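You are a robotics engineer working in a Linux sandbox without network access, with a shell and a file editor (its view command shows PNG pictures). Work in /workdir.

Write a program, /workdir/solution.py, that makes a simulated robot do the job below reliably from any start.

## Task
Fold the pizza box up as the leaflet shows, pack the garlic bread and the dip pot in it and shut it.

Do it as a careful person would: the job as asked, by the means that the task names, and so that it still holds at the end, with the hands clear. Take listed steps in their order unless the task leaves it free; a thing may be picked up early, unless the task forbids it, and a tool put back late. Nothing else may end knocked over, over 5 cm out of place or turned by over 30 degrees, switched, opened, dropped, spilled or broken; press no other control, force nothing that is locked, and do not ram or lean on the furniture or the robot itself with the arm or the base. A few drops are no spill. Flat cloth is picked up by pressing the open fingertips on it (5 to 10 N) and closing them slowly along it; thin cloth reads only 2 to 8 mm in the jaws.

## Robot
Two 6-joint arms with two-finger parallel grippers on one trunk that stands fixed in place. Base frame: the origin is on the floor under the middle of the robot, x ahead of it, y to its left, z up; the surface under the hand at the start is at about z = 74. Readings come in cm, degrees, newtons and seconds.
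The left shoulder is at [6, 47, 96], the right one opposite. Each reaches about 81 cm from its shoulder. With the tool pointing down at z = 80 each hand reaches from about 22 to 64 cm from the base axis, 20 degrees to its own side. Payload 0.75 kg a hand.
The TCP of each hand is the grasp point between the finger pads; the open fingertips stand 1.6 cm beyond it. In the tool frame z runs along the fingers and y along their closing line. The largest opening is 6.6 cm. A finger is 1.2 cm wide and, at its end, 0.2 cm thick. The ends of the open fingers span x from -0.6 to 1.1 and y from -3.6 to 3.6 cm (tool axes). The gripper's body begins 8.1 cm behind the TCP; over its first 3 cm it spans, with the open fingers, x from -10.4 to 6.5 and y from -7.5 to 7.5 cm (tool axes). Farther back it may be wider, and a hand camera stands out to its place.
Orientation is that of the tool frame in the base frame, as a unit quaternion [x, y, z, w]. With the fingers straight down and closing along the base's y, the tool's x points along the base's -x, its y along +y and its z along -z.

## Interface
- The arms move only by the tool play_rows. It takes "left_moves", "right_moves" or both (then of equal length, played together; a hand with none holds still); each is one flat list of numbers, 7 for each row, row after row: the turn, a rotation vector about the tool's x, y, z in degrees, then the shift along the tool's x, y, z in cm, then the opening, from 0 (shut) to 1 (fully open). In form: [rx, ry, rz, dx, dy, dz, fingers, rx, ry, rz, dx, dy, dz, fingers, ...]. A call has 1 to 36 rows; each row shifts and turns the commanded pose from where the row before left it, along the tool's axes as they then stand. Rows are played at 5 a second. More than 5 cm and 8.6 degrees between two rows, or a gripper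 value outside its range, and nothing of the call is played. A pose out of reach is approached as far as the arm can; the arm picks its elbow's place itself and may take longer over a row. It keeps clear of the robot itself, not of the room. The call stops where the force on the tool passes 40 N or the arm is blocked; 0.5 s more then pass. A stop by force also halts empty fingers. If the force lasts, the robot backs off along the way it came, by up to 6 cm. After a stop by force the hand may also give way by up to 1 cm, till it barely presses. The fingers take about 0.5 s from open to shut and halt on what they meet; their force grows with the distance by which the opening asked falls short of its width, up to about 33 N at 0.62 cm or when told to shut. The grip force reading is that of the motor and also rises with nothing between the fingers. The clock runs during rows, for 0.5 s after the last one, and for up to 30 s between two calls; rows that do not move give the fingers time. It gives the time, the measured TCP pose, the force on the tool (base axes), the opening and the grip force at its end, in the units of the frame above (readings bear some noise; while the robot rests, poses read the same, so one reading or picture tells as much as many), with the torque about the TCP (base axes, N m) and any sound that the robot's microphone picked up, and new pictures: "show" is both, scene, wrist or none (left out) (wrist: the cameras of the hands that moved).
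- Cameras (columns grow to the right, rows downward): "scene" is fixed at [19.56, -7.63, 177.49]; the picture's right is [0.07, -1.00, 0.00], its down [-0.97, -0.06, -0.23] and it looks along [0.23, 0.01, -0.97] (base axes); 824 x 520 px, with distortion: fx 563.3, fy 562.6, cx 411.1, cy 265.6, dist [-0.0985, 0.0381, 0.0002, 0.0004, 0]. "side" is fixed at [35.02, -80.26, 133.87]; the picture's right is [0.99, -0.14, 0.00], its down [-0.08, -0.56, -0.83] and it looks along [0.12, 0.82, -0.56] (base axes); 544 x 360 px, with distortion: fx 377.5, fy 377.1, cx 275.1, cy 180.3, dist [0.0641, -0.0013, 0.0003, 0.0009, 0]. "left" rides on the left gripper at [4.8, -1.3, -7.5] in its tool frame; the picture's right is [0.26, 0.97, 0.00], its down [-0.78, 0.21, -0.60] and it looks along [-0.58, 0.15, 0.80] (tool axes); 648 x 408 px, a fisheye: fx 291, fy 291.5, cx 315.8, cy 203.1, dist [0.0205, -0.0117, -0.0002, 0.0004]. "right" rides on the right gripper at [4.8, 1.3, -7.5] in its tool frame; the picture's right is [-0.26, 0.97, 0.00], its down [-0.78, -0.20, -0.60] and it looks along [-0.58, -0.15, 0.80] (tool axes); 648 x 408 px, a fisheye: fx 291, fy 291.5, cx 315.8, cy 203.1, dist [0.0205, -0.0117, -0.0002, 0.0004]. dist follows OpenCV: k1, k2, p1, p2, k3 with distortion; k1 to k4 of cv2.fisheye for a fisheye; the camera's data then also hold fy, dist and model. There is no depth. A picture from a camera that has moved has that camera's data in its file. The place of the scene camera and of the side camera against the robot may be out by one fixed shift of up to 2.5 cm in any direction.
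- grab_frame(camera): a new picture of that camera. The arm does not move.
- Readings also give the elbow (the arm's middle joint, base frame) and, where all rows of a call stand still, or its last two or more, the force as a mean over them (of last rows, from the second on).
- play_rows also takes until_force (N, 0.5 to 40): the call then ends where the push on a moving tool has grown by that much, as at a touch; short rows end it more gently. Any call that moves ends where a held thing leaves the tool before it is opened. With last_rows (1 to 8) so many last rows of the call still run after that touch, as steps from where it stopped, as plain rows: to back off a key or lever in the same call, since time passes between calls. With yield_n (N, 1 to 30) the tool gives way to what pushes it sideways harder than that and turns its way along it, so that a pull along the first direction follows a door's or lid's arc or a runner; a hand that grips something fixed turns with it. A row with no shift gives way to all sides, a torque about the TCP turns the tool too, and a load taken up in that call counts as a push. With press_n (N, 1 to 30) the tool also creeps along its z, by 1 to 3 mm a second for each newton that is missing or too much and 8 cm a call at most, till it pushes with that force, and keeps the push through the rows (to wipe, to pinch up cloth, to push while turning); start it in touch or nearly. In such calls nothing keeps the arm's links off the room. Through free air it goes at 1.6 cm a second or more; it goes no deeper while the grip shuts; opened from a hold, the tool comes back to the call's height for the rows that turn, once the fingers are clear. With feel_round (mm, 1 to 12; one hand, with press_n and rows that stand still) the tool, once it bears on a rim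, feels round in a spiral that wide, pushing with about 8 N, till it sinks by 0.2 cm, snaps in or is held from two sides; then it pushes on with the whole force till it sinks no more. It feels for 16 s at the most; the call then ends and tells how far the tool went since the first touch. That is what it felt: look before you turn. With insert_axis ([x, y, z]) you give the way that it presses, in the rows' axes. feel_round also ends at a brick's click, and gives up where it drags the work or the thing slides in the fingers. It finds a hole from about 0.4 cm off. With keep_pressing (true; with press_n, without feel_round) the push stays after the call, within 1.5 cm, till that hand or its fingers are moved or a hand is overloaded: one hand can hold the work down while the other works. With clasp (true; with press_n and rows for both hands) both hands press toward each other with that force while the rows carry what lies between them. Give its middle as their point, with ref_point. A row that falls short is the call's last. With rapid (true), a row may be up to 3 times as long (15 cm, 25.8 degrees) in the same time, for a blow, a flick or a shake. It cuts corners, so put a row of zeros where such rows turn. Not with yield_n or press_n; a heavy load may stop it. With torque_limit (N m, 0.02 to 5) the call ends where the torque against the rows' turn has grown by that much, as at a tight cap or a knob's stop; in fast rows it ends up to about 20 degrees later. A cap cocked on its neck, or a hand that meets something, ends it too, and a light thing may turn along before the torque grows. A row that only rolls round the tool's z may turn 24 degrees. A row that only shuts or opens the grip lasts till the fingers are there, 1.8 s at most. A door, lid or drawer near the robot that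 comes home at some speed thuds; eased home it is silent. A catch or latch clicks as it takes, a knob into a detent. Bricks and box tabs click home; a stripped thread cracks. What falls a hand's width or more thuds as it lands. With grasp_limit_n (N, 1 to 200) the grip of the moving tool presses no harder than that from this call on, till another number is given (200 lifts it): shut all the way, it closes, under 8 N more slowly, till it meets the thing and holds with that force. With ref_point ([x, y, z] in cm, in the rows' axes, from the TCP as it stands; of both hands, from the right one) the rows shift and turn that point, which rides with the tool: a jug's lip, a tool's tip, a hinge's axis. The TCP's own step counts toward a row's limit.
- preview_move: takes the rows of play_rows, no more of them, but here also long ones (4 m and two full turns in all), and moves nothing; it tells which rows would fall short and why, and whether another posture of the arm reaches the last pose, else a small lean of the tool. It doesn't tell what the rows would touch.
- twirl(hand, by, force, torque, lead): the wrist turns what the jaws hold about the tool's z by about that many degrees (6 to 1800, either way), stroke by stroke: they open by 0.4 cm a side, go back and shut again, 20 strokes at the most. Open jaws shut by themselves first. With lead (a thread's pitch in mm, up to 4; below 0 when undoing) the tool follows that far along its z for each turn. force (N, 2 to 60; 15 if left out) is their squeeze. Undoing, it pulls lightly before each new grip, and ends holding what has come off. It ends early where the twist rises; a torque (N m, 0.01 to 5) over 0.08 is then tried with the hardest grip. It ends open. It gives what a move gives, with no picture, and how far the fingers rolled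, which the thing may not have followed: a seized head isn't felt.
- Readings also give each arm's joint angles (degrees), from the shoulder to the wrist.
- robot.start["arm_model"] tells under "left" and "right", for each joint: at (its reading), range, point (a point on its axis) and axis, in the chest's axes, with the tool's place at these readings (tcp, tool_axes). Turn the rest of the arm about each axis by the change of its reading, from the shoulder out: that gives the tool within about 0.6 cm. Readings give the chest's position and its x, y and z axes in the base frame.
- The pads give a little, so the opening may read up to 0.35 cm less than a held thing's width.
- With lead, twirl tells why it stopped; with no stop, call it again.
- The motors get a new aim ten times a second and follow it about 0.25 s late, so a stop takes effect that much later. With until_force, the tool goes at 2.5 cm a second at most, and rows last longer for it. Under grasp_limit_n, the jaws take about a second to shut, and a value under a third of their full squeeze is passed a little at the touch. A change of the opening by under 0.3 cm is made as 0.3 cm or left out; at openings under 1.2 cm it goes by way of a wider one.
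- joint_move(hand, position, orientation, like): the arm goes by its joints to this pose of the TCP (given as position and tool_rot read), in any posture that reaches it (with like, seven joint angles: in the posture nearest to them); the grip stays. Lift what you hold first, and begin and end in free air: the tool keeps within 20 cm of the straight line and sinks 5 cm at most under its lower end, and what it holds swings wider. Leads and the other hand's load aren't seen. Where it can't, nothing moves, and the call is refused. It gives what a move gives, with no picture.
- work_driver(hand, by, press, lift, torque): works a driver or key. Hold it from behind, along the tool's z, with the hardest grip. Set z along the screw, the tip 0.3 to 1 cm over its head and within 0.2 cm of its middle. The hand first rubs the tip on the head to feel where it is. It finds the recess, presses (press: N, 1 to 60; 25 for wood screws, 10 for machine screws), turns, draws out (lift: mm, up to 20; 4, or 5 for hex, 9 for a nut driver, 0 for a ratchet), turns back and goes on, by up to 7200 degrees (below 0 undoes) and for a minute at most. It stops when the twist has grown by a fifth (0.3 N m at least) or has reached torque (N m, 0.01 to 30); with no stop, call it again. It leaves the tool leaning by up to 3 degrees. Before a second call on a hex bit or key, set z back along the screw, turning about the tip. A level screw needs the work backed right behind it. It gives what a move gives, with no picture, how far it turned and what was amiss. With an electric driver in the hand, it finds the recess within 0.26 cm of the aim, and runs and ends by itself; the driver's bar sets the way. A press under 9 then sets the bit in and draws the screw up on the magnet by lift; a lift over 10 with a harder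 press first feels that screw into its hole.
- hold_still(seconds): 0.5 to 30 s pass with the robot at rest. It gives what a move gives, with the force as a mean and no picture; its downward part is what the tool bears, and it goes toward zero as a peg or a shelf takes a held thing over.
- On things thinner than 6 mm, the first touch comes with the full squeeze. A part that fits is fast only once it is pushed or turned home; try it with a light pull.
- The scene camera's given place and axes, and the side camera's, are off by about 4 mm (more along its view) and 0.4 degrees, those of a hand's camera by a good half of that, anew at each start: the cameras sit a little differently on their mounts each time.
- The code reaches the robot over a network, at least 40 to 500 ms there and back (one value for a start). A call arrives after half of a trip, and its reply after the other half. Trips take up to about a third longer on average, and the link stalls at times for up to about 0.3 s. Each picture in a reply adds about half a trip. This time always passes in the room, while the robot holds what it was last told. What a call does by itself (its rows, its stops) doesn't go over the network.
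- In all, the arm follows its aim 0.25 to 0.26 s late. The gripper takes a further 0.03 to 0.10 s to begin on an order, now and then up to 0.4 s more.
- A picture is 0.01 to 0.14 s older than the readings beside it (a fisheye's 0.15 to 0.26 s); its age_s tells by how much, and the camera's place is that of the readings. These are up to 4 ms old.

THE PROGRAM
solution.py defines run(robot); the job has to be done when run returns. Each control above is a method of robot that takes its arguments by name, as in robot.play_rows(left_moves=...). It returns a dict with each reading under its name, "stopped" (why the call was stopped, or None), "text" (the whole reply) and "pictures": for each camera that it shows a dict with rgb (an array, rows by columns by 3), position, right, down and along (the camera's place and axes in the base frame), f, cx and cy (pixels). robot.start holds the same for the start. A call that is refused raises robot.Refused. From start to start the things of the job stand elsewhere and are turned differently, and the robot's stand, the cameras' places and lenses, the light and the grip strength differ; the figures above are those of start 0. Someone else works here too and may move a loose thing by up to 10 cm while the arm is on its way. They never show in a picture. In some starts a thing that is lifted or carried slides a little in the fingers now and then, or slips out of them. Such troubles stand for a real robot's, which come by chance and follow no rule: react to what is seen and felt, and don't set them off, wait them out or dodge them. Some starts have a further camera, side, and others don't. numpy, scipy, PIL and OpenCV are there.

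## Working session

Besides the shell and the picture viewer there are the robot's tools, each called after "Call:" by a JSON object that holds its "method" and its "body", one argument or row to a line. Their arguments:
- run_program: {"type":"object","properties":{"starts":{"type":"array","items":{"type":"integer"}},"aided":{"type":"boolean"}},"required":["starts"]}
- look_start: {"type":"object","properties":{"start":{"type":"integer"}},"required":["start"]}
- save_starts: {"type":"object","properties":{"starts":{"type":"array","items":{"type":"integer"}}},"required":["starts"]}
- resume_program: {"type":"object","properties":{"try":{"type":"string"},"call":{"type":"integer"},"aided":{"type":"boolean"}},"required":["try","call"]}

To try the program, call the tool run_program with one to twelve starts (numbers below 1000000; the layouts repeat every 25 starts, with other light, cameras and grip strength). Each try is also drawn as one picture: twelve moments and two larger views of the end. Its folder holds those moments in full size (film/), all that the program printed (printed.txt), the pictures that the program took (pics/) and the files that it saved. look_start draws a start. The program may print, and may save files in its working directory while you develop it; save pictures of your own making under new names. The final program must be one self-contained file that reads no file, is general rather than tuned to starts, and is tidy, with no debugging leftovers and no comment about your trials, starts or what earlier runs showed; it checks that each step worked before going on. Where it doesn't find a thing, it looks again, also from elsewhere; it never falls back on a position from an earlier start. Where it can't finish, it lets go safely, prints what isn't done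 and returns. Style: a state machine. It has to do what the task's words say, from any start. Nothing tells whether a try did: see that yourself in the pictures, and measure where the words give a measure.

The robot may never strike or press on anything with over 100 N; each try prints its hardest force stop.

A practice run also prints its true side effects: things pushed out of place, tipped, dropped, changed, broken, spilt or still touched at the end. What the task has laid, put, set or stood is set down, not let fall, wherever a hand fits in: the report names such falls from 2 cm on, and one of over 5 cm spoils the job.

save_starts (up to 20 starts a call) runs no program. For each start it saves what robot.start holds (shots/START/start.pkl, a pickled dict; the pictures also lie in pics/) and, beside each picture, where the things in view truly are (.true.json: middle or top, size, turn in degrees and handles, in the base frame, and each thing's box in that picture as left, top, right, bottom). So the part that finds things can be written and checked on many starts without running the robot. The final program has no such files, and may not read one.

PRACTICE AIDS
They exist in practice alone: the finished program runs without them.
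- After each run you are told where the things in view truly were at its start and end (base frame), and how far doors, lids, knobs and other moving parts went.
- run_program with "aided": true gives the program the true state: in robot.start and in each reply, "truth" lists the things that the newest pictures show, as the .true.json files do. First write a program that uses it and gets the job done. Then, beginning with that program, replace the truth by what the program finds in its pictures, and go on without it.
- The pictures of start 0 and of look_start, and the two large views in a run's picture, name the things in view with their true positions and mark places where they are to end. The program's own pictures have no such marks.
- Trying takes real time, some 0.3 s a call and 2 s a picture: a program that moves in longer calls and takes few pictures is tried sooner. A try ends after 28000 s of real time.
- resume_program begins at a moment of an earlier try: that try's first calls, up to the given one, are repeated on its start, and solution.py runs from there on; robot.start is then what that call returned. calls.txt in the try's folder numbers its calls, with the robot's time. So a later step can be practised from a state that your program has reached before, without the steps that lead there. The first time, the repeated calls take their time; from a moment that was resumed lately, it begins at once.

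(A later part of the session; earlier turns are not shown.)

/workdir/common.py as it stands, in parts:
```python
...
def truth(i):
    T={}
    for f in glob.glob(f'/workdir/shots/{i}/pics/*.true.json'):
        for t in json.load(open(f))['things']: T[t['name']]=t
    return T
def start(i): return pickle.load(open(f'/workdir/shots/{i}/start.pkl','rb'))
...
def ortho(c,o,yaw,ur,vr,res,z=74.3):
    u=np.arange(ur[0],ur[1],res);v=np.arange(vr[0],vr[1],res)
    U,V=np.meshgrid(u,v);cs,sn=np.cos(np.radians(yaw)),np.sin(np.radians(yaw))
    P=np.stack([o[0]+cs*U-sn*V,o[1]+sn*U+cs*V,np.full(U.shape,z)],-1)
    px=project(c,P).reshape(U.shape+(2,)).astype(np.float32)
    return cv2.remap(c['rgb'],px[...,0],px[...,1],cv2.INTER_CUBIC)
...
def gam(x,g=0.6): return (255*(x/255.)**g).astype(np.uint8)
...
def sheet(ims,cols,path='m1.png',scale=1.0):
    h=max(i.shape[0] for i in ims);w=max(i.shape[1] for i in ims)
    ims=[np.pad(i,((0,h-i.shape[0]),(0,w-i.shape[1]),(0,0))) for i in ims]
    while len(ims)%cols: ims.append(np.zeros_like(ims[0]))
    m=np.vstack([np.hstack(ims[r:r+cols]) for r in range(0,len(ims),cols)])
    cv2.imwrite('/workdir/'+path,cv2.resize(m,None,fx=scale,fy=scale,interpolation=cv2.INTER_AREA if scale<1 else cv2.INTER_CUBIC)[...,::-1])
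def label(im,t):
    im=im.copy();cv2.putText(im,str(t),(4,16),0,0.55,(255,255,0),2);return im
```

```bash
cd /workdir; df -h . | tail -1; du -sh runs; ls runs/083_start1 runs/098_start1; ls runs/098_start1/pics | head -5; cat o7.py; python3 o7.py | head -40; tail -32 runs/083_start1/solution.py 2>/dev/null
```

```text
/dev/vda        252G  2.3G   79G   3% /
623M	runs
runs/083_start1:
arm.pkl
calls.txt
ck_down.pkl
ck_flat.pkl
ck_front.pkl
ck_wall.pkl
film
film.png
log.pkl
pics
printed.txt
solution.py

runs/098_start1:
arm.pkl
calls.txt
ck_ajar.pkl
ck_packed.pkl
ck_shut.pkl
film
film.png
log.pkl
printed.txt
solution.py
from common import *
for i in range(25):
    T=truth(i); b=T['pizza box']; c=np.array(b['centre'][:2]); y=b['yaw']; V=np.array([-np.sin(np.radians(y)),np.cos(np.radians(y))]); m=np.sign(V[1])
    f=lambda k:np.round(T[k]['centre'][:2]) if k in T else '?'
    d=lambda s,vs:min((round(np.linalg.norm(c+v*V-[6,47*s])),v) for v in vs)
    print(i,np.round(c),round(y),'fore',d(-m,(-17,-12,-4,4)),'aft',d(m,(4,12,22,30)),'bread',f('garlic bread'),T.get('garlic bread',{}).get('yaw'),'pot',f('dip pot'),'leaf',f('leaflet'))
0 [ 40. -10.] 8 fore (42, -17) aft (41, 30) bread [51. 33.] 118.0 pot [ 53. -38.] leaf ?
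1 [39. -1.] 7 fore (45, -17) aft (34, 30) bread [57. 39.] 115.0 pot [ 41. -38.] leaf ?
2 [45.  6.] 171 fore (48, -17) aft (41, 30) bread [62. 32.] -174.0 pot [ 26. -38.] leaf ?
3 [41. -6.] 18 fore (48, -17) aft (35, 30) bread [49. 33.] -74.0 pot [ 39. -34.] leaf ?
4 [ 40. -23.] 29 fore (41, -4) aft (48, 30) bread [32. 27.] 151.0 pot [ 55. -51.] leaf ?
5 [42. -5.] 6 fore (46, -17) aft (40, 30) bread [26. 42.] -103.0 pot [ 34. -34.] leaf ?
6 [44.  1.] 6 fore (50, -17) aft (38, 30) bread [54. 48.] 93.0 pot [ 60. -33.] leaf ?
7 [50. -1.] -10 fore (51, -17) aft (53, 30) bread [37. 38.] -162.0 pot [ 56. -30.] leaf ?
8 [44.  7.] 178 fore (45, -17) aft (44, 30) bread [46. 41.] -121.0 pot [ 56. -36.] leaf ?
9 [42. -0.] 7 fore (49, -17) aft (37, 30) bread [65. 46.] 167.0 pot [ 51. -39.] leaf ?
10 [45. -5.] 16 fore (51, -17) aft (39, 30) bread [56. 48.] -78.0 pot [ 67. -26.] leaf ?
11 [47.  4.] 158 fore (55, -17) aft (37, 30) bread [39. 40.] -121.0 pot [ 54. -34.] leaf ?
12 [39. 11.] 167 fore (42, -17) aft (39, 30) bread [61. 38.] 97.0 pot [ 40. -36.] leaf ?
13 [ 40. -12.] 42 fore (49, -4) aft (39, 30) bread [50. 32.] -12.0 pot [ 24. -31.] leaf ?
14 [48.  4.] -176 fore (48, -17) aft (49, 30) bread [52. 37.] 28.0 pot [ 44. -41.] leaf ?
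15 [37.  5.] 170 fore (42, -17) aft (34, 30) bread [46. 53.] 23.0 pot [ 50. -29.] leaf ?
16 [36.  8.] -175 fore (36, -17) aft (41, 30) bread [43. 43.] 72.0 pot [ 27. -34.] leaf ?
17 [46.  7.] -10 fore (53, -17) aft (46, 30) bread [50. 56.] 111.0 pot [ 46. -28.] leaf ?
18 [45. -5.] 0 fore (46, -17) aft (45, 30) bread [39. 42.] -16.0 pot [ 28. -35.] leaf ?
19 [38. -2.] -26 fore (39, -17) aft (51, 22) bread [35. 45.] -87.0 pot [ 27. -33.] leaf ?
20 [40.  0.] 14 fore (49, -17) aft (32, 30) bread [48. 42.] 58.0 pot [ 44. -29.] leaf ?
21 [ 40. -17.] -13 fore (33, -17) aft (53, 30) bread [57. 31.] 162.0 pot [ 53. -49.] leaf ?
22 [39.  5.] 49 fore (61, -12) aft (25, 30) bread [37. 52.] 55.0 pot [ 27. -31.] leaf ?
23 [47. -8.] 19 fore (52, -17) aft (41, 30) bread [59. 31.] -9.0 pot [ 44. -40.] leaf ?
24 [49. -4.] 5 fore (51, -17) aft (46, 30) bread [41. 42.] -24.0 pot [ 58. -31.] leaf ?
        s.stand(B,b.at(0,5.5),leaning(27,V,-b.U),16); b=s.look(); V=b.V
        f=peg(leaning(27,-V+.15*b.U,-b.U),V); h=b.at(0,-9.65); L=5.0
        def P(a,F=0,off=0):
            al,rd=sin(a)*Z-cos(a)*V,cos(a)*Z+sin(a)*V; r=np.interp(a,[20,50],[L,4.0])
            return f(h+r*al-np.interp(a,[20,50,90],[.3,.6,.15])*rd+.15*Z-off*V,F*rd-F*np.interp(a,[20,60],[1.2,0])*al)
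        s.travel(A,P(6,0,1),7)
        s.go(A,P(6),P(6,2),*[P(a,5) for a in np.arange(10,46,5)],step=.6); s.go(A,*[P(a,5) for a in np.arange(50,91,5)]); s.dwell(5)
        s.go(A,*[P(a) for a in (80,70,60,50)],P(45,0,1.5),step=1.2)
    def roll(s):
        A,B=s.fore,s.aft; b=s.look(); V=b.V
        def S(v,w,lean,width,F=NO_PUSH):
            return pad(tool_axes(-Z+tan(lean)*V+np.interp(lean,[0,25],[.15,-.1])*b.U,-b.U),V,width)(b.at(0,v,w),F)
        def lead(a,e,lean,width,r=4.3,F=NO_PUSH):
            v,w=-9.65-4.9*cos(a)+r*cos(e)-.2*sin(e),.15+4.9*sin(a)+r*sin(e)+.2*cos(e)
            return S(v-width*cos(lean),w-width*sin(lean),lean,width,F)
        a0=b.angles['front']; e0=180-a0-b.angles['top']
        p=lead(a0,e0,33,5.6); s.travel(A,p.but(-1.2*V+1.2*Z),7)
        s.go(A,*[lead(a0+t*(89-a0),e0*(1-t)+3*t,33,5.6-.3*t,F=3*t*V) for t in np.linspace(0,1,8)],step=1)
        for lean in (20,8,0):
            w=4.45/cos(lean); s.go(A,S(-9.8,5.25-w*sin(lean)-.1,lean,w,3*V-3*Z),step=.5,swing=3)
        ckpt(s.job,'flat')
        for e in (20,35,50,65,80,90):
            v,w=-8.96+3.7*cos(e)+.15*sin(e),5.05-3.7*sin(e)+.15*cos(e)
            s.go(A,S(-9.8,w,0,v+9.8,(3-3*sin(e))*V-6*cos(e)*Z),step=.4)
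        ckpt(s.job,'down')
        p=A.goal.but(width=0,force=NO_PUSH); s.go(A,p,p,p); p=p.but(width=3); s.go(A,p,p,p.but(8*Z))
def run(robot):
    job=load(robot,'082','hook'); d=D3(job); spy=d.spy
    try:
        d.wall(); ckpt(job,'wall'); d.roll(); ckpt(job,'front'); d.snap('left')
    except Failed as e: print('FAILED',e)
    print(brief(d.look())); dumplog(); dump(spy)ls: cannot access 'runs/098_start1/pics': No such file or directory
```

```bash
cd /workdir; cat > o11.py <<'E'
from common import *
ims=[]
for i in range(25):
    s=start(i); c=s['pictures']['scene']
    im=ortho(c,[0,0],0,(5,90),(-80,80),0.5,74)  # rows v(y), cols u(x)
    im=np.ascontiguousarray(im.transpose(1,0,2)[::-1,::-1])
    for x in (20,30): cv2.line(im,(0,int((90-x)/.5)),(8,int((90-x)/.5)),(255,0,0),1)
    ims.append(label(gam(im,.8),i))
sheet(ims,5)
print(sorted(truth(3).keys()))
print(json.dumps(truth(3)['pizza box lid'])); print(json.dumps(truth(3)['dip pot']))
E
python3 o11.py; cat runs/083_start1/printed.txt | cut -c1-170 | head -50; cat runs/091_start1/printed.txt | cut -c1-150 | head -40;  tail -22 runs/091_start1/solution.py
```

```text
['dip pot', 'garlic bread', 'pizza box', 'pizza box back wall', 'pizza box front wall', 'pizza box inner wall', 'pizza box inside', 'pizza box left back ear', 'pizza box left front ear', 'pizza box left lid wing', 'pizza box left side', 'pizza box lid', 'pizza box right back ear', 'pizza box right front ear', 'pizza box right lid wing', 'pizza box wall top']
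{"name": "pizza box lid", "centre": [34.1, 17.1, 74.1], "moves": "turns", "axis": [0.95, 0.31, 0.0], "pivot": [36.9, 8.4, 74.1], "now": 0.0, "shut_open": [90.0, 0.0], "box": [265, -12, 451, 139]}
{"name": "dip pot", "centre": [39.4, -34.3, 75.1], "size": [5.2, 5.2, 2.2], "yaw": -29.0, "tilt": 0, "foot_top_z": [74.0, 76.2], "box": [-1, 40, 40, 96]}
160 wall r[ 0.1 -0.1  0.5] F17 d42p35 front=43 top=89 ns=88 nfe=84 nbe=85 fs=86 ffe=83 fbe=84 @35.0,4.1,0
161 wall r[0.1 0.3 0.6] F21 d44p38 front=91 top=79 nfe=101 ffe=103 @35.0,4.1,0
162 dwelt  @35.0,4.1,0
163 wall r[ 0.1 -0.   0.1] F17 d41p35 front=49 nfe=84 ffe=84 @35.0,4.1,0
CKPT wall 163
165 roll r[ 0.1 -0.   0.1] F20 d45p36 w5.4 front=85 top=89 nfe=104 ffe=102 @35.0,4.1,0
166 roll r[-0.1 -0.1 -0.3] F19 d47p43 w4.8 front=87 top=96 inner=2 ns=91 fs=91 ffe=100 @35.0,4.1,0
167 roll r[-0.1 -0.1 -0.4] F22 d50p51 w4.6 inner=4 ffe=90 @35.0,4.1,0
168 roll r[-0.1 -0.1 -0.5] F25 d51p59 w4.6  @35.0,4.1,0
CKPT flat 168
169 roll r[-0.1  0.   0.6] F24 d51p58 w4.5 top=92 inner=11 @35.0,4.1,0
170 roll r[0.  0.2 1.3] F31 d51p57 w4.5 top=90 inner=16 @35.0,4.1,0
171 roll r[-0.1  0.6  1.7] F32 d51p56 w4.4 top=86 inner=24 nfe=101 @35.0,4.2,0
172 roll r[ 0.1  0.1 -0.2] F8 d50p53 w2.6 front=91 top=99 inner=56 nfe=92 ffe=92 @35.0,4.2,0
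173 roll r[0.1 0.4 0.2] F23 d50p52 w2.2 inner=61 nfe=90 ffe=90 @35.0,4.1,0
174 roll r[0.1 0.6 0.2] F29 d50p51 w2.2 front=89 top=97 @35.0,4.1,0
CKPT down 174
175 roll r[0.1 0.6 0.3] F27 d50p51 w2.2  @35.0,4.1,-1
176 roll r[ 0.1 -0.1 -0.3] F9 d50p62 w3.0 front=52 top=82 inner=30 ns=89 nfe=87 @35.0,4.1,-1
CKPT front 176
front=52 top=82 inner=30 ns=89 nfe=87 nbe=85 fs=91 ffe=88 fbe=84 @35.0,4.1,-1
   176 low grip 1.2 w 3.24 89 98 55 90 90 91 91 [ 0.04 -8.19  0.59] [-12. -16.   4.] [34.95  4.11 -1.  ]
   177 sq grip 20.7 w 2.52 89 97 62 90 90 91 91 [-0.11 -8.39  0.53] [ -8. -10.   6.] [34.95  4.11  0.  ]
   178 l4 F0 grip 20.7 w 2.48 89 96 64 90 90 91 91 [-0.05 -8.39  0.49] [ 12.  22. -10.] [34.95  4.11  0.  ]
   179 l8 F0 grip 20.7 w 2.48 89 95 65 90 90 91 91 [-0.11 -8.4   0.51] [ 12.  21. -11.] [34.95  4.11  0.  ]
   180 l12 F0 grip 20.6 w 2.4 89 93 67 90 90 91 91 [-0.13 -8.43  0.58] [ 11.  19. -13.] [34.95  4.11  0.  ]
   181 l12 F6 grip 20.9 w 2.36 89 92 69 90 90 91 91 [-0.13 -8.47  0.54] [  7.  18. -12.] [34.95  4.11  0.  ]
   182 l6 F6 grip 20.4 w 2.32 89 91 70 90 90 91 91 [-0.09 -8.52  0.67] [-10. -10.   6.] [34.95  3.91  0.  ]
   183 l0 F6 grip 21.0 w 2.36 89 91 71 90 90 91 91 [-0.12 -8.53  0.65] [-10.  -8.   4.] [34.95  3.91  0.  ]
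   184 l-4 F6 grip 21.3 w 2.4 89 90 72 90 90 91 91 [-0.04 -8.55  0.62] [-11. -10.   5.] [34.95  3.91  0.  ]
   185 l4 F6 grip 20.9 w 1.0 90 70 108 90 90 91 91 [-0.08 -9.1   0.6 ] [ 6. 14. -2.] [34.95  3.91  0.  ]
   186 l12 F6 grip 20.7 w 1.28 90 72 107 90 90 91 91 [-0.04 -9.08  0.53] [12. 27. -8.] [34.95  3.81  0.  ]
   SOUND 187 heard: click, click
   187 l4 F6 grip 21.5 w 0.88 90 83 98 90 90 91 91 [-0.03 -9.27  0.45] [-10. -11.   6.] [34.85  3.51  0.  ]
   188 l-4 F6 grip 20.9 w 0.88 90 84 96 90 90 91 91 [-0.06 -9.3   0.46] [-8. -7.  1.] [34.85  3.51  0.  ]
   189 l4 F6 grip 20.9 w 0.88 90 84 96 90 90 91 91 [ 0.02 -9.23  0.44] [ 12.  28. -10.] [34.75  3.51  0.  ]
   190 l12 F6 grip 20.4 w 1.24 89 84 95 90 90 91 91 [-0.2  -9.03  0.45] [ 12.  27. -11.] [34.65  3.21  1.  ]
   191 l4 F6 grip 21.3 w 0.88 90 86 95 90 90 91 91 [ 0.01 -9.27  0.42] [-11. -10.   4.] [34.55  3.01  0.  ]
   192 l0 F6 grip 21.4 w 0.84 90 86 95 90 90 91 91 [ 0.03 -9.29  0.42] [-8. -5.  1.] [34.55  3.01  0.  ]
   193 l0 F0 grip 21.0 w 0.84 90 86 95 90 90 91 91 [-0.02 -9.26  0.46] [ 11.  16. -10.] [34.55  3.01  0.  ]
CKPT through 193
front=90 top=86 inner=95 ns=91 nfe=90 nbe=85 fs=91 ffe=90 fbe=84 @34.6,3.0,0
            F=min(F+4,16) if e<last+4 else 5; last=e; e+=12
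            v,w=-8.96+r*cos(e)+.15*sin(e),5.05-r*sin(e)+.15*cos(e)
            s.go(A,s.S(-10.05,w,0,v+10.05+.1,-F*Z),step=.4); s.g('e%.0f F%d'%(e,F))
        s.go(A,s.S(-10,.6,0,3.1),step=.3); s.g('low'); ckpt(s.job,'down'); s.click()
    def click(s):
        A,B=s.fore,s.aft; b=s.look(); V=b.V; s.quiet=True
        p=A.goal.but(width=0,force=NO_PUSH); s.go(A,p,p,p); s.g('sq')
        for lean,F in ((4,4),(8,8),(8,12),(3,10),(0,6),(0,0)):
            q=s.S(-9.8,.6,lean,A.width).but(width=0,force=-F*V); s.go(A,q,q); s.g(f'l{lean} F{F}')
        ckpt(s.job,'through')
        s.go(A,A.goal.but(force=-8*Z)); s.g('press')
        p=A.goal.but(width=3,force=NO_PUSH); s.go(A,p,p,p.but(8*Z)); s.g('off')
def run(robot):
    job=load(robot,'083','down'); d=D3(job); spy=d.spy; A,B=d.fore,d.aft; b=d.look(); V=b.V; d.quiet=True
    try:
        p=A.now().but(width=3.2); d.go(A,p,p); d.go(A,d.S(-10,.6,0,3.2),step=.3); d.g('low')
        p=A.goal.but(width=0,force=NO_PUSH); d.go(A,p,p,p); d.g('sq')
        for lean,F in ((4,0),(8,0),(12,0),(12,6),(6,6),(0,6),(-4,6),(4,6),(12,6),(4,6),(-4,6),(4,6),(12,6),(4,6),(0,6),(0,0)):
            q=d.S(-9.8,.6,lean,A.width).but(width=0,force=-F*V); d.go(A,q,q); d.g(f'l{lean} F{F}')
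        ckpt(job,'through')
    except Failed as e: print('FAILED',e)
    print(brief(d.look())); dumplog(); dump(spy)
```

View /workdir/m1.png

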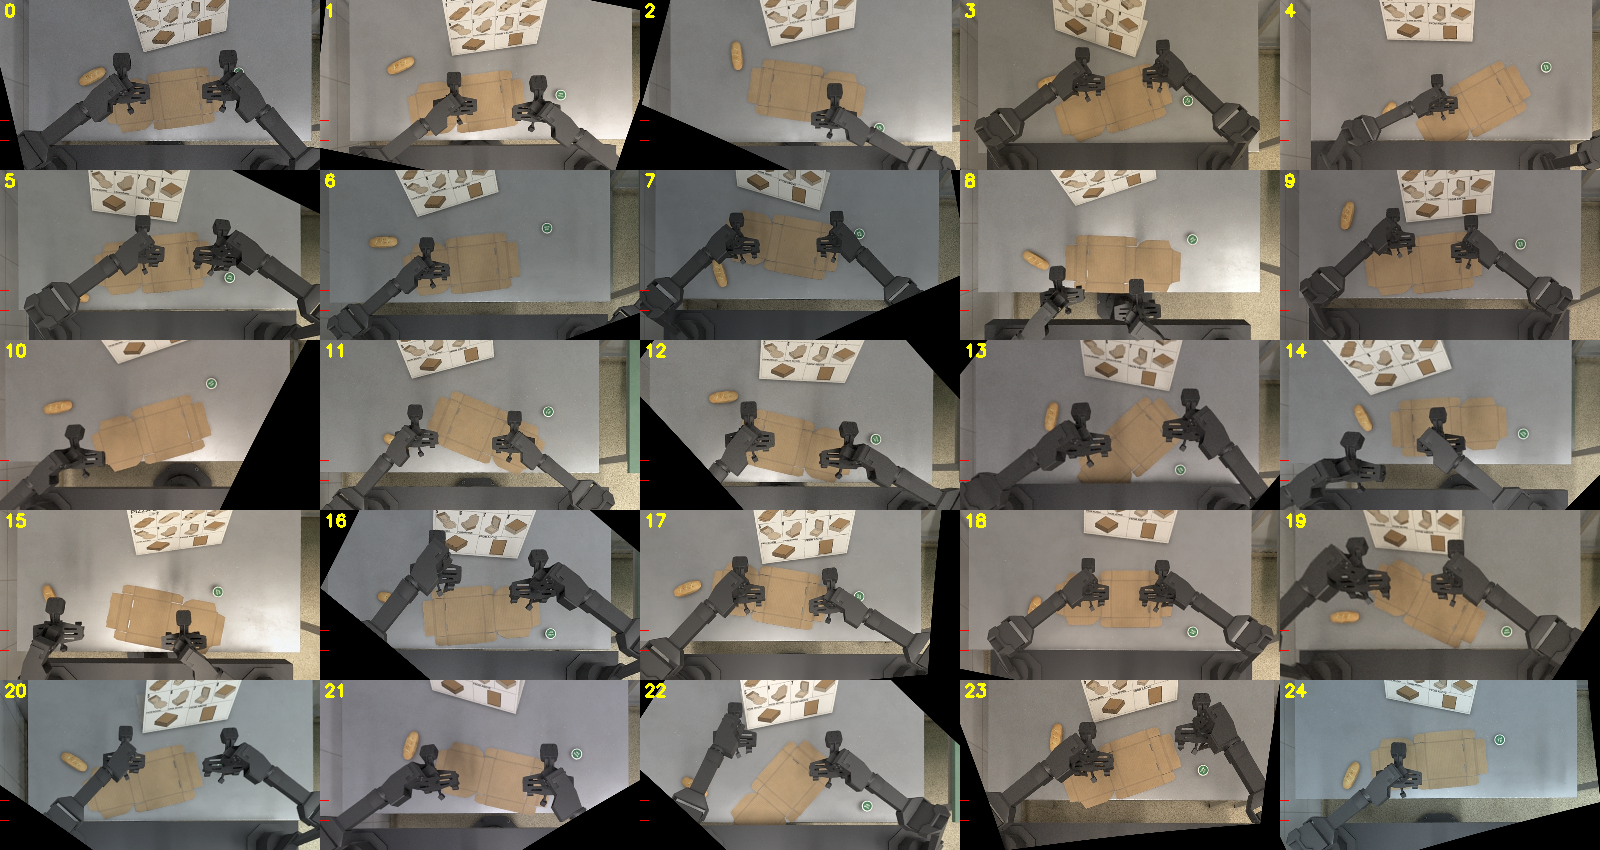

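```bash
cd /workdir; cat runs/090_start1/printed.txt | cut -c1-150 | head -40; tail -8 runs/090_start1/solution.py; tail -9 runs/075_start1/solution.py; tail -9 runs/077_start1/solution.py; cat runs/075_start1/printed.txt | cut -c1-150 | head -30;  cat runs/082_start1/printed.txt | cut -c1-150 | head -30; cat runs/092_start1/printed.txt | cut -c1-150 | head -30
```

```text
153 sweep r[-0.   0.2 -0.1] F17 d43p38 front=14 top=112 inner=10 ns=89 nfe=83 nbe=85 fs=88 ffe=81 fbe=84 @35.1,3.8,0
154 dwelt top=115 @35.1,3.8,0
155 sweep r[-0.1  0.1  0.1] F12 d38p38 front=9 top=65 inner=2 @35.1,3.8,0
160 wall r[-0.  -0.1 -0.1] F14 d38p36  @34.8,4.1,-1
161 wall r[-0.   0.1  0.5] F14 d40p36 front=47 ns=87 fs=86 ffe=83 @34.8,4.1,0
162 wall r[-0.   0.4  0.5] F19 d42p36 front=90 top=62 nfe=94 ffe=95 @34.8,4.1,0
163 dwelt  @34.8,4.1,-1
164 wall r[-0.1  0.1 -0. ] F18 d39p36 front=51 nfe=84 ffe=84 @34.8,4.1,-1
CKPT wall 164
   166 a62 grip 0.0 w 3.28 61 74 2 86 86 86 86 [ -0.24 -10.15   6.84] [ -9. -11.   4.] [34.75  4.11 -1.  ]
   167 a76 grip 0.2 w 3.92 76 84 2 88 88 85 86 [-0.07 -8.37  6.55] [ -9. -13.   9.] [34.75  4.11 -1.  ]
   168 a88 grip 0.1 w 4.84 90 90 0 104 102 89 89 [ 0.13 -6.75  6.79] [ -9. -10.  17.] [34.75  4.11 -1.  ]
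   169 a89 grip 0.0 w 5.36 91 93 -1 106 103 90 90 [ 0.09 -6.55  6.9 ] [-11. -17.  29.] [34.85  4.21 -1.  ]
   172 flat grip 0.8 w 4.72 76 98 2 89 89 90 90 [ 0.13 -7.57  5.28] [ -9. -18.   9.] [34.85  4.21 -1.  ]
CKPT flat 172
   173 e12 F5 grip 2.1 w 5.12 76 100 -0 90 89 90 90 [ 0.48 -7.39  5.27] [ 4.  4. 23.] [34.85  4.21 -1.  ]
   174 e12 F9 grip 2.3 w 5.12 76 101 -2 90 89 90 90 [ 0.38 -7.43  5.18] [-0. -2. 28.] [34.85  4.21 -1.  ]
   175 e12 F13 grip 1.7 w 5.08 76 102 -2 90 89 90 90 [ 0.38 -7.43  5.18] [ -4. -10.  30.] [34.85  4.21 -1.  ]
   176 e12 F16 grip 1.0 w 5.04 76 102 -4 90 89 90 90 [ 0.38 -7.43  5.18] [ -6. -13.  31.] [34.85  4.21 -1.  ]
   177 e12 F16 grip 1.5 w 5.04 76 102 -4 89 89 90 90 [ 0.42 -7.38  5.23] [ -6. -14.  32.] [34.85  4.21 -1.  ]
   178 e12 F16 grip 1.9 w 5.04 76 102 -4 89 89 90 90 [ 0.4  -7.41  5.23] [ -5. -11.  33.] [34.85  4.21 -1.  ]
   179 e12 F16 grip 2.0 w 5.08 75 102 -4 89 89 90 90 [ 0.4  -7.41  5.23] [ -6. -12.  32.] [34.85  4.21 -1.  ]
   180 e12 F16 grip 1.1 w 5.08 75 102 -4 89 89 90 90 [ 0.48 -7.46  5.23] [ -5. -11.  33.] [34.85  4.21 -1.  ]
   181 e12 F16 grip 1.5 w 5.08 75 102 -4 89 89 90 90 [ 0.48 -7.46  5.23] [ -6. -11.  33.] [34.85  4.21 -1.  ]
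   182 e12 F16 grip 2.0 w 5.08 75 103 -4 89 89 90 90 [ 0.46 -7.5   5.23] [-4. -9. 33.] [34.85  4.21 -1.  ]
   183 e12 F16 grip 1.5 w 5.08 75 103 -4 89 89 90 90 [ 0.46 -7.5   5.23] [-3. -9. 33.] [34.85  4.21 -1.  ]
   184 e12 F16 grip 1.9 w 5.12 75 103 -4 89 89 90 90 [ 0.46 -7.5   5.23] [-4. -9. 33.] [34.85  4.21 -1.  ]
   185 e12 F16 grip 2.1 w 5.12 75 103 -4 89 89 90 90 [ 0.46 -7.5   5.23] [-3. -8. 34.] [34.85  4.21 -1.  ]
   186 e12 F16 grip 1.9 w 5.12 75 103 -4 89 89 90 90 [ 0.49 -7.44  5.27] [-3. -8. 33.] [34.85  4.21 -1.  ]
   TEXT 187 stops so far: 1, the hardest at 40 N
   TEXT 187 stopped in row 3 (right hand): the force on the tool passed its limit at 40 N (the readings are from after the stop); the commanded pose i
stopped: stopped in row 3 (right hand): the force on the tool passed its limit at 40 N (the readings are from after the stop); the commanded pose is n
FAILED the robot stopped
front=75 top=101 ns=90 nfe=89 nbe=85 fs=90 ffe=89 fbe=84 @34.9,4.2,-1
        p=A.goal.but(width=3,force=NO_PUSH); s.go(A,p,p,p.but(8*Z)); s.g('off')
def run(robot):
    job=load(robot,'082','bent'); d=D3(job); spy=d.spy; A,B=d.fore,d.aft
    try:
        b=d.look(); V=b.V; d.sweep(A,peg(leaning(25,-V+.15*b.U,-b.U),V),b.at(0,-14.55),-b.V,5.42,126,5,push=4,start=b.angles['top']+b.angles['front'],wait=4)
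        d.wall(); ckpt(job,'wall'); d.roll(); ckpt(job,'front')
    except Failed as e: print('FAILED',e)
    print(brief(d.look())); dumplog(); dump(spy)
        s.fork(arm,b.at(sign*9.17,e*9.32,2.7),Z,e*b.V,-sign*b.U,4.2,a0,upto,sign,lambda d,p:d@s.relief(arm,p),8)
        s.let_go(H); s.park(arm,H)
def run(robot):
    job=load(robot,'039','station'); d=D(job); spy=d.spy
    try:
        d.side('far'); d.side('near'); ckpt(job,'sides')
        d.ear('near','back'); d.ear('near','front'); ckpt(job,'near'); d.ear('far','back'); d.ear('far','front'); ckpt(job,'ears')
    except Failed as e: print('FAILED',e)
    print(brief(d.look())); dumplog(); dump(spy)
        a0=max(-20,min(0,b.angles[f'{name} {end} ear']))
        s.fork(arm,b.at(sign*9.17,e*9.32,2.7),Z,e*b.V,-sign*b.U,4.2,a0,upto,sign,lambda d,p:d@s.relief(arm,p),8)
        s.let_go(H); s.park(arm,H)
def run(robot):
    job=load(robot,'075','sides'); d=D(job); spy=d.spy
    try:
        d.ear('near','back'); d.ear('near','front'); ckpt(job,'near'); d.ear('far','back'); d.ear('far','front'); ckpt(job,'ears')
    except Failed as e: print('FAILED',e)
    print(brief(d.look())); dumplog(); dump(spy)
far 0 2.6
far 1 11.9
40 dwelt fs=160 ffe=-75 fbe=-75 @39.6,-8.1,-18
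far 2 92.7
near 0 0.7
near 1 0.1
near 2 -0.0
near 3 0.0
near 4 0.9
near 5 11.7
73 dwelt ns=152 nfe=-49 nbe=-45 fs=92 ffe=-40 fbe=-40 @41.1,-7.8,-19
near 6 88.5
CKPT sides 75
77 pinch r[ 0.2  0.  -0.2] F7 d39p20 w0.2 ns=89 nfe=-24 nbe=-21 @40.5,-8.1,-19
78 carried r[-0.2 -0.1 -0.2] F15 d41p26 w0.2  @41.9,-6.1,-10
80 fork l[0.5 0.4 0.2] F18 d48p35 w1.0 nbe=142 @41.9,-5.7,-9
81 dwelt  @41.9,-5.7,-9
82 fork l[-0.5  0.6 -2.3] F27 d51p59 w2.4 nbe=83 @41.9,-5.5,-9
86 pinch l[-0.1  0.3 -0.5] F9 d49p41 w0.2  @41.9,-5.4,-9
87 carried l[-0.1 -0.1  0.2] F20 d45p38 w0.2  @41.8,-0.5,-11
FAILED the right hand does not reach [ 28.8 -11.5  82. ]
ns=90 nfe=-24 nbe=83 fs=92 ffe=-40 fbe=-40 @41.8,-0.5,-11
113 pinch l[-0.   0.1 -0.2] F7 d39p28 w0.2 ns=90 nfe=83 nbe=85 fs=88 ffe=81 fbe=84 @35.2,3.8,-9
114 carried l[ 0.   0.2 -0.1] F14 d40p26 w0.2  @35.5,2.7,0
121 pry r[-0.2  0.2 -0.1] F12 d43p46 w3.4 front=20 top=13 inner=12 @35.6,2.6,0
122 pry r[-0.2  0.2 -0.2] F17 d41p45 w3.2 front=3 top=-1 inner=-1 @35.6,2.6,0
front=3 top=-1 nfe=83 ffe=81 @35.6,2.6,0 d41p45 d46p31
125 pry r[-0.   0.3 -0. ] F11 d43p46 w3.3 front=25 top=10 inner=9 @35.5,2.6,0
126 pry r[-0.1  0.  -0.1] F18 d41p45 w3.2 front=5 top=-0 inner=-0 @35.5,2.6,0
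front=5 nfe=83 ffe=81 @35.5,2.6,0 d41p45 d46p31
129 pry r[-0.2  0.2 -0.1] F12 d43p46 w3.3 front=25 top=9 inner=8 @35.5,2.6,0
130 pry r[-0.1  0.2 -0.2] F17 d41p45 w3.2 front=6 top=-0 inner=0 @35.5,2.6,0
front=6 nfe=83 ffe=81 @35.5,2.6,0 d41p45 d46p31
133 pry r[-0.1  0.3  0.2] F11 d43p46 w3.3 front=27 top=8 inner=7 @35.5,2.6,0
134 pry r[-0.1  0.1 -0.1] F18 d41p45 w3.2 front=7 top=-0 inner=0 @35.5,2.6,0
front=7 nfe=83 ffe=81 @35.5,2.6,0 d41p45 d46p31
137 pry r[-0.   0.3  0.1] F11 d43p46 w3.3 front=27 top=8 inner=7 @35.5,2.6,0
138 pry r[ 0.   0.2 -0.1] F18 d41p45 w3.2 front=8 top=-0 inner=0 @35.5,2.6,0
front=8 nfe=83 ffe=81 @35.5,2.6,0 d41p45 d46p31
CKPT loose 138
140 hook r[ 0.1 -0.1 -0. ] F13 d37p37 w2.6  @35.5,2.6,0
144 held r[0.2 0.1 0. ] F10 d38p37 w2.7 l[-0.   0.1 -0.3] F21 d53p32 front=0 top=4 inner=3 @35.3,3.1,0
145 hook r[0.  0.6 0.5] F13 d38p38 w2.2 top=30 inner=14 @35.3,3.1,0
146 hook r[-0.1  0.2  0. ] F11 d39p38 w1.6 top=62 @35.3,3.1,0
147 dwelt top=66 inner=12 @35.3,3.1,0
148 hook r[-0.   0.1  0.2] F13 d37p38 w2.3 top=34 inner=1 @35.3,3.1,0
CKPT bent 151
153 sweep r[-0.  -0.4 -0.6] F21 d44p36 front=4 top=150 inner=9 nfe=98 ffe=98 @35.1,3.8,0
154 dwelt top=152 @35.1,3.8,0
155 sweep r[0.1 0.  0. ] F17 d39p38 front=8 top=89 inner=2 ns=88 nfe=84 ffe=81 @35.1,3.8,0
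CKPT hook 155
front=8 top=89 inner=2 ns=88 nfe=84 nbe=85 fs=88 ffe=81 fbe=84 @35.1,3.8,0
front=89 top=86 inner=93 ns=91 nfe=90 nbe=85 fs=91 ffe=90 fbe=84 @34.4,3.8,0
201 pry l[ 0.2 -0.7 -0. ] F11 d33p54 w3.2 front=89 top=86 inner=93 lid=2 ns=91 nfe=90 nbe=85 fs=91 ffe=90 fbe=84 @34.9,4.5,0
202 pry l[ 0.  -0.  -0.1] F12 d32p56 w3.2  @34.9,4.5,0
lid=2 nbe=85 fbe=84 @34.9,4.5,0 d52p38 d32p56
205 pry l[ 0.1 -0.4 -0. ] F10 d33p54 w3.3 back=11 lid=23 flap=2 @34.9,4.4,0
206 pry l[ 0.1 -0.2  0. ] F14 d33p56 w3.2 back=-0 lid=4 @34.9,4.4,0
lid=4 nbe=85 fbe=84 @34.9,4.4,0 d52p38 d33p56
209 pry l[ 0.3 -0.3  0. ] F12 d33p54 w3.2 back=13 lid=22 @34.9,4.4,0
210 pry l[ 0.2 -0.1  0.1] F15 d33p56 w3.2 back=-0 lid=4 @34.9,4.4,0
lid=4 nbe=85 fbe=84 @34.9,4.4,0 d52p38 d33p56
213 pry l[ 0.2 -0.3  0. ] F11 d33p54 w3.2 back=12 lid=22 @34.9,4.4,0
214 pry l[ 0.1  0.  -0. ] F14 d33p57 w3.2 back=-0 lid=4 @34.9,4.4,0
lid=4 nbe=85 fbe=84 @34.9,4.4,0 d52p38 d33p57
216 raise_lid l[ 0.2 -0.1 -0.1] F14 d45p55 w2.0 back=81 lid=25 nbe=89 fbe=89 @34.9,4.4,0
217 dwelt back=83 lid=23 @34.9,4.4,0
218 raise_lid l[ 0.1  0.1 -0.1] F6 d33p61 w2.0 back=37 lid=9 nbe=86 fbe=86 @34.9,4.4,0
CKPT lid 219
front=89 top=86 inner=93 back=34 lid=9 flap=2 ns=90 nfe=90 nbe=86 fs=90 ffe=90 fbe=86 @34.9,4.4,0
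221 fork l[0.4 0.4 0.4] F14 d34p34 w1.0 back=31 lid=12 fw=98 @34.6,4.6,2
222 dwelt  @34.6,4.6,2
223 fork l[ 0.1 -0.   0. ] F9 d41p68 w2.3 back=34 lid=9 fw=57 @34.6,4.6,2
   TEXT 225 stopped in row 21 (left hand): the held thing left the tool; the commanded pose is now the measured one
stopped: stopped in row 21 (left hand): the held thing left the tool; the commanded pose is now the measured one
225 fork l[0. 0. 0.] F3 d22p44 w1.0 back=42 lid=6 flap=-9 nw=54 @35.0,4.4,0
FAILED the robot stopped
front=89 top=86 inner=93 back=42 lid=6 flap=-9 ns=90 nfe=90 nbe=87 nw=54 fs=90 ffe=90 fbe=86 fw=57 @35.0,4.4,0
```

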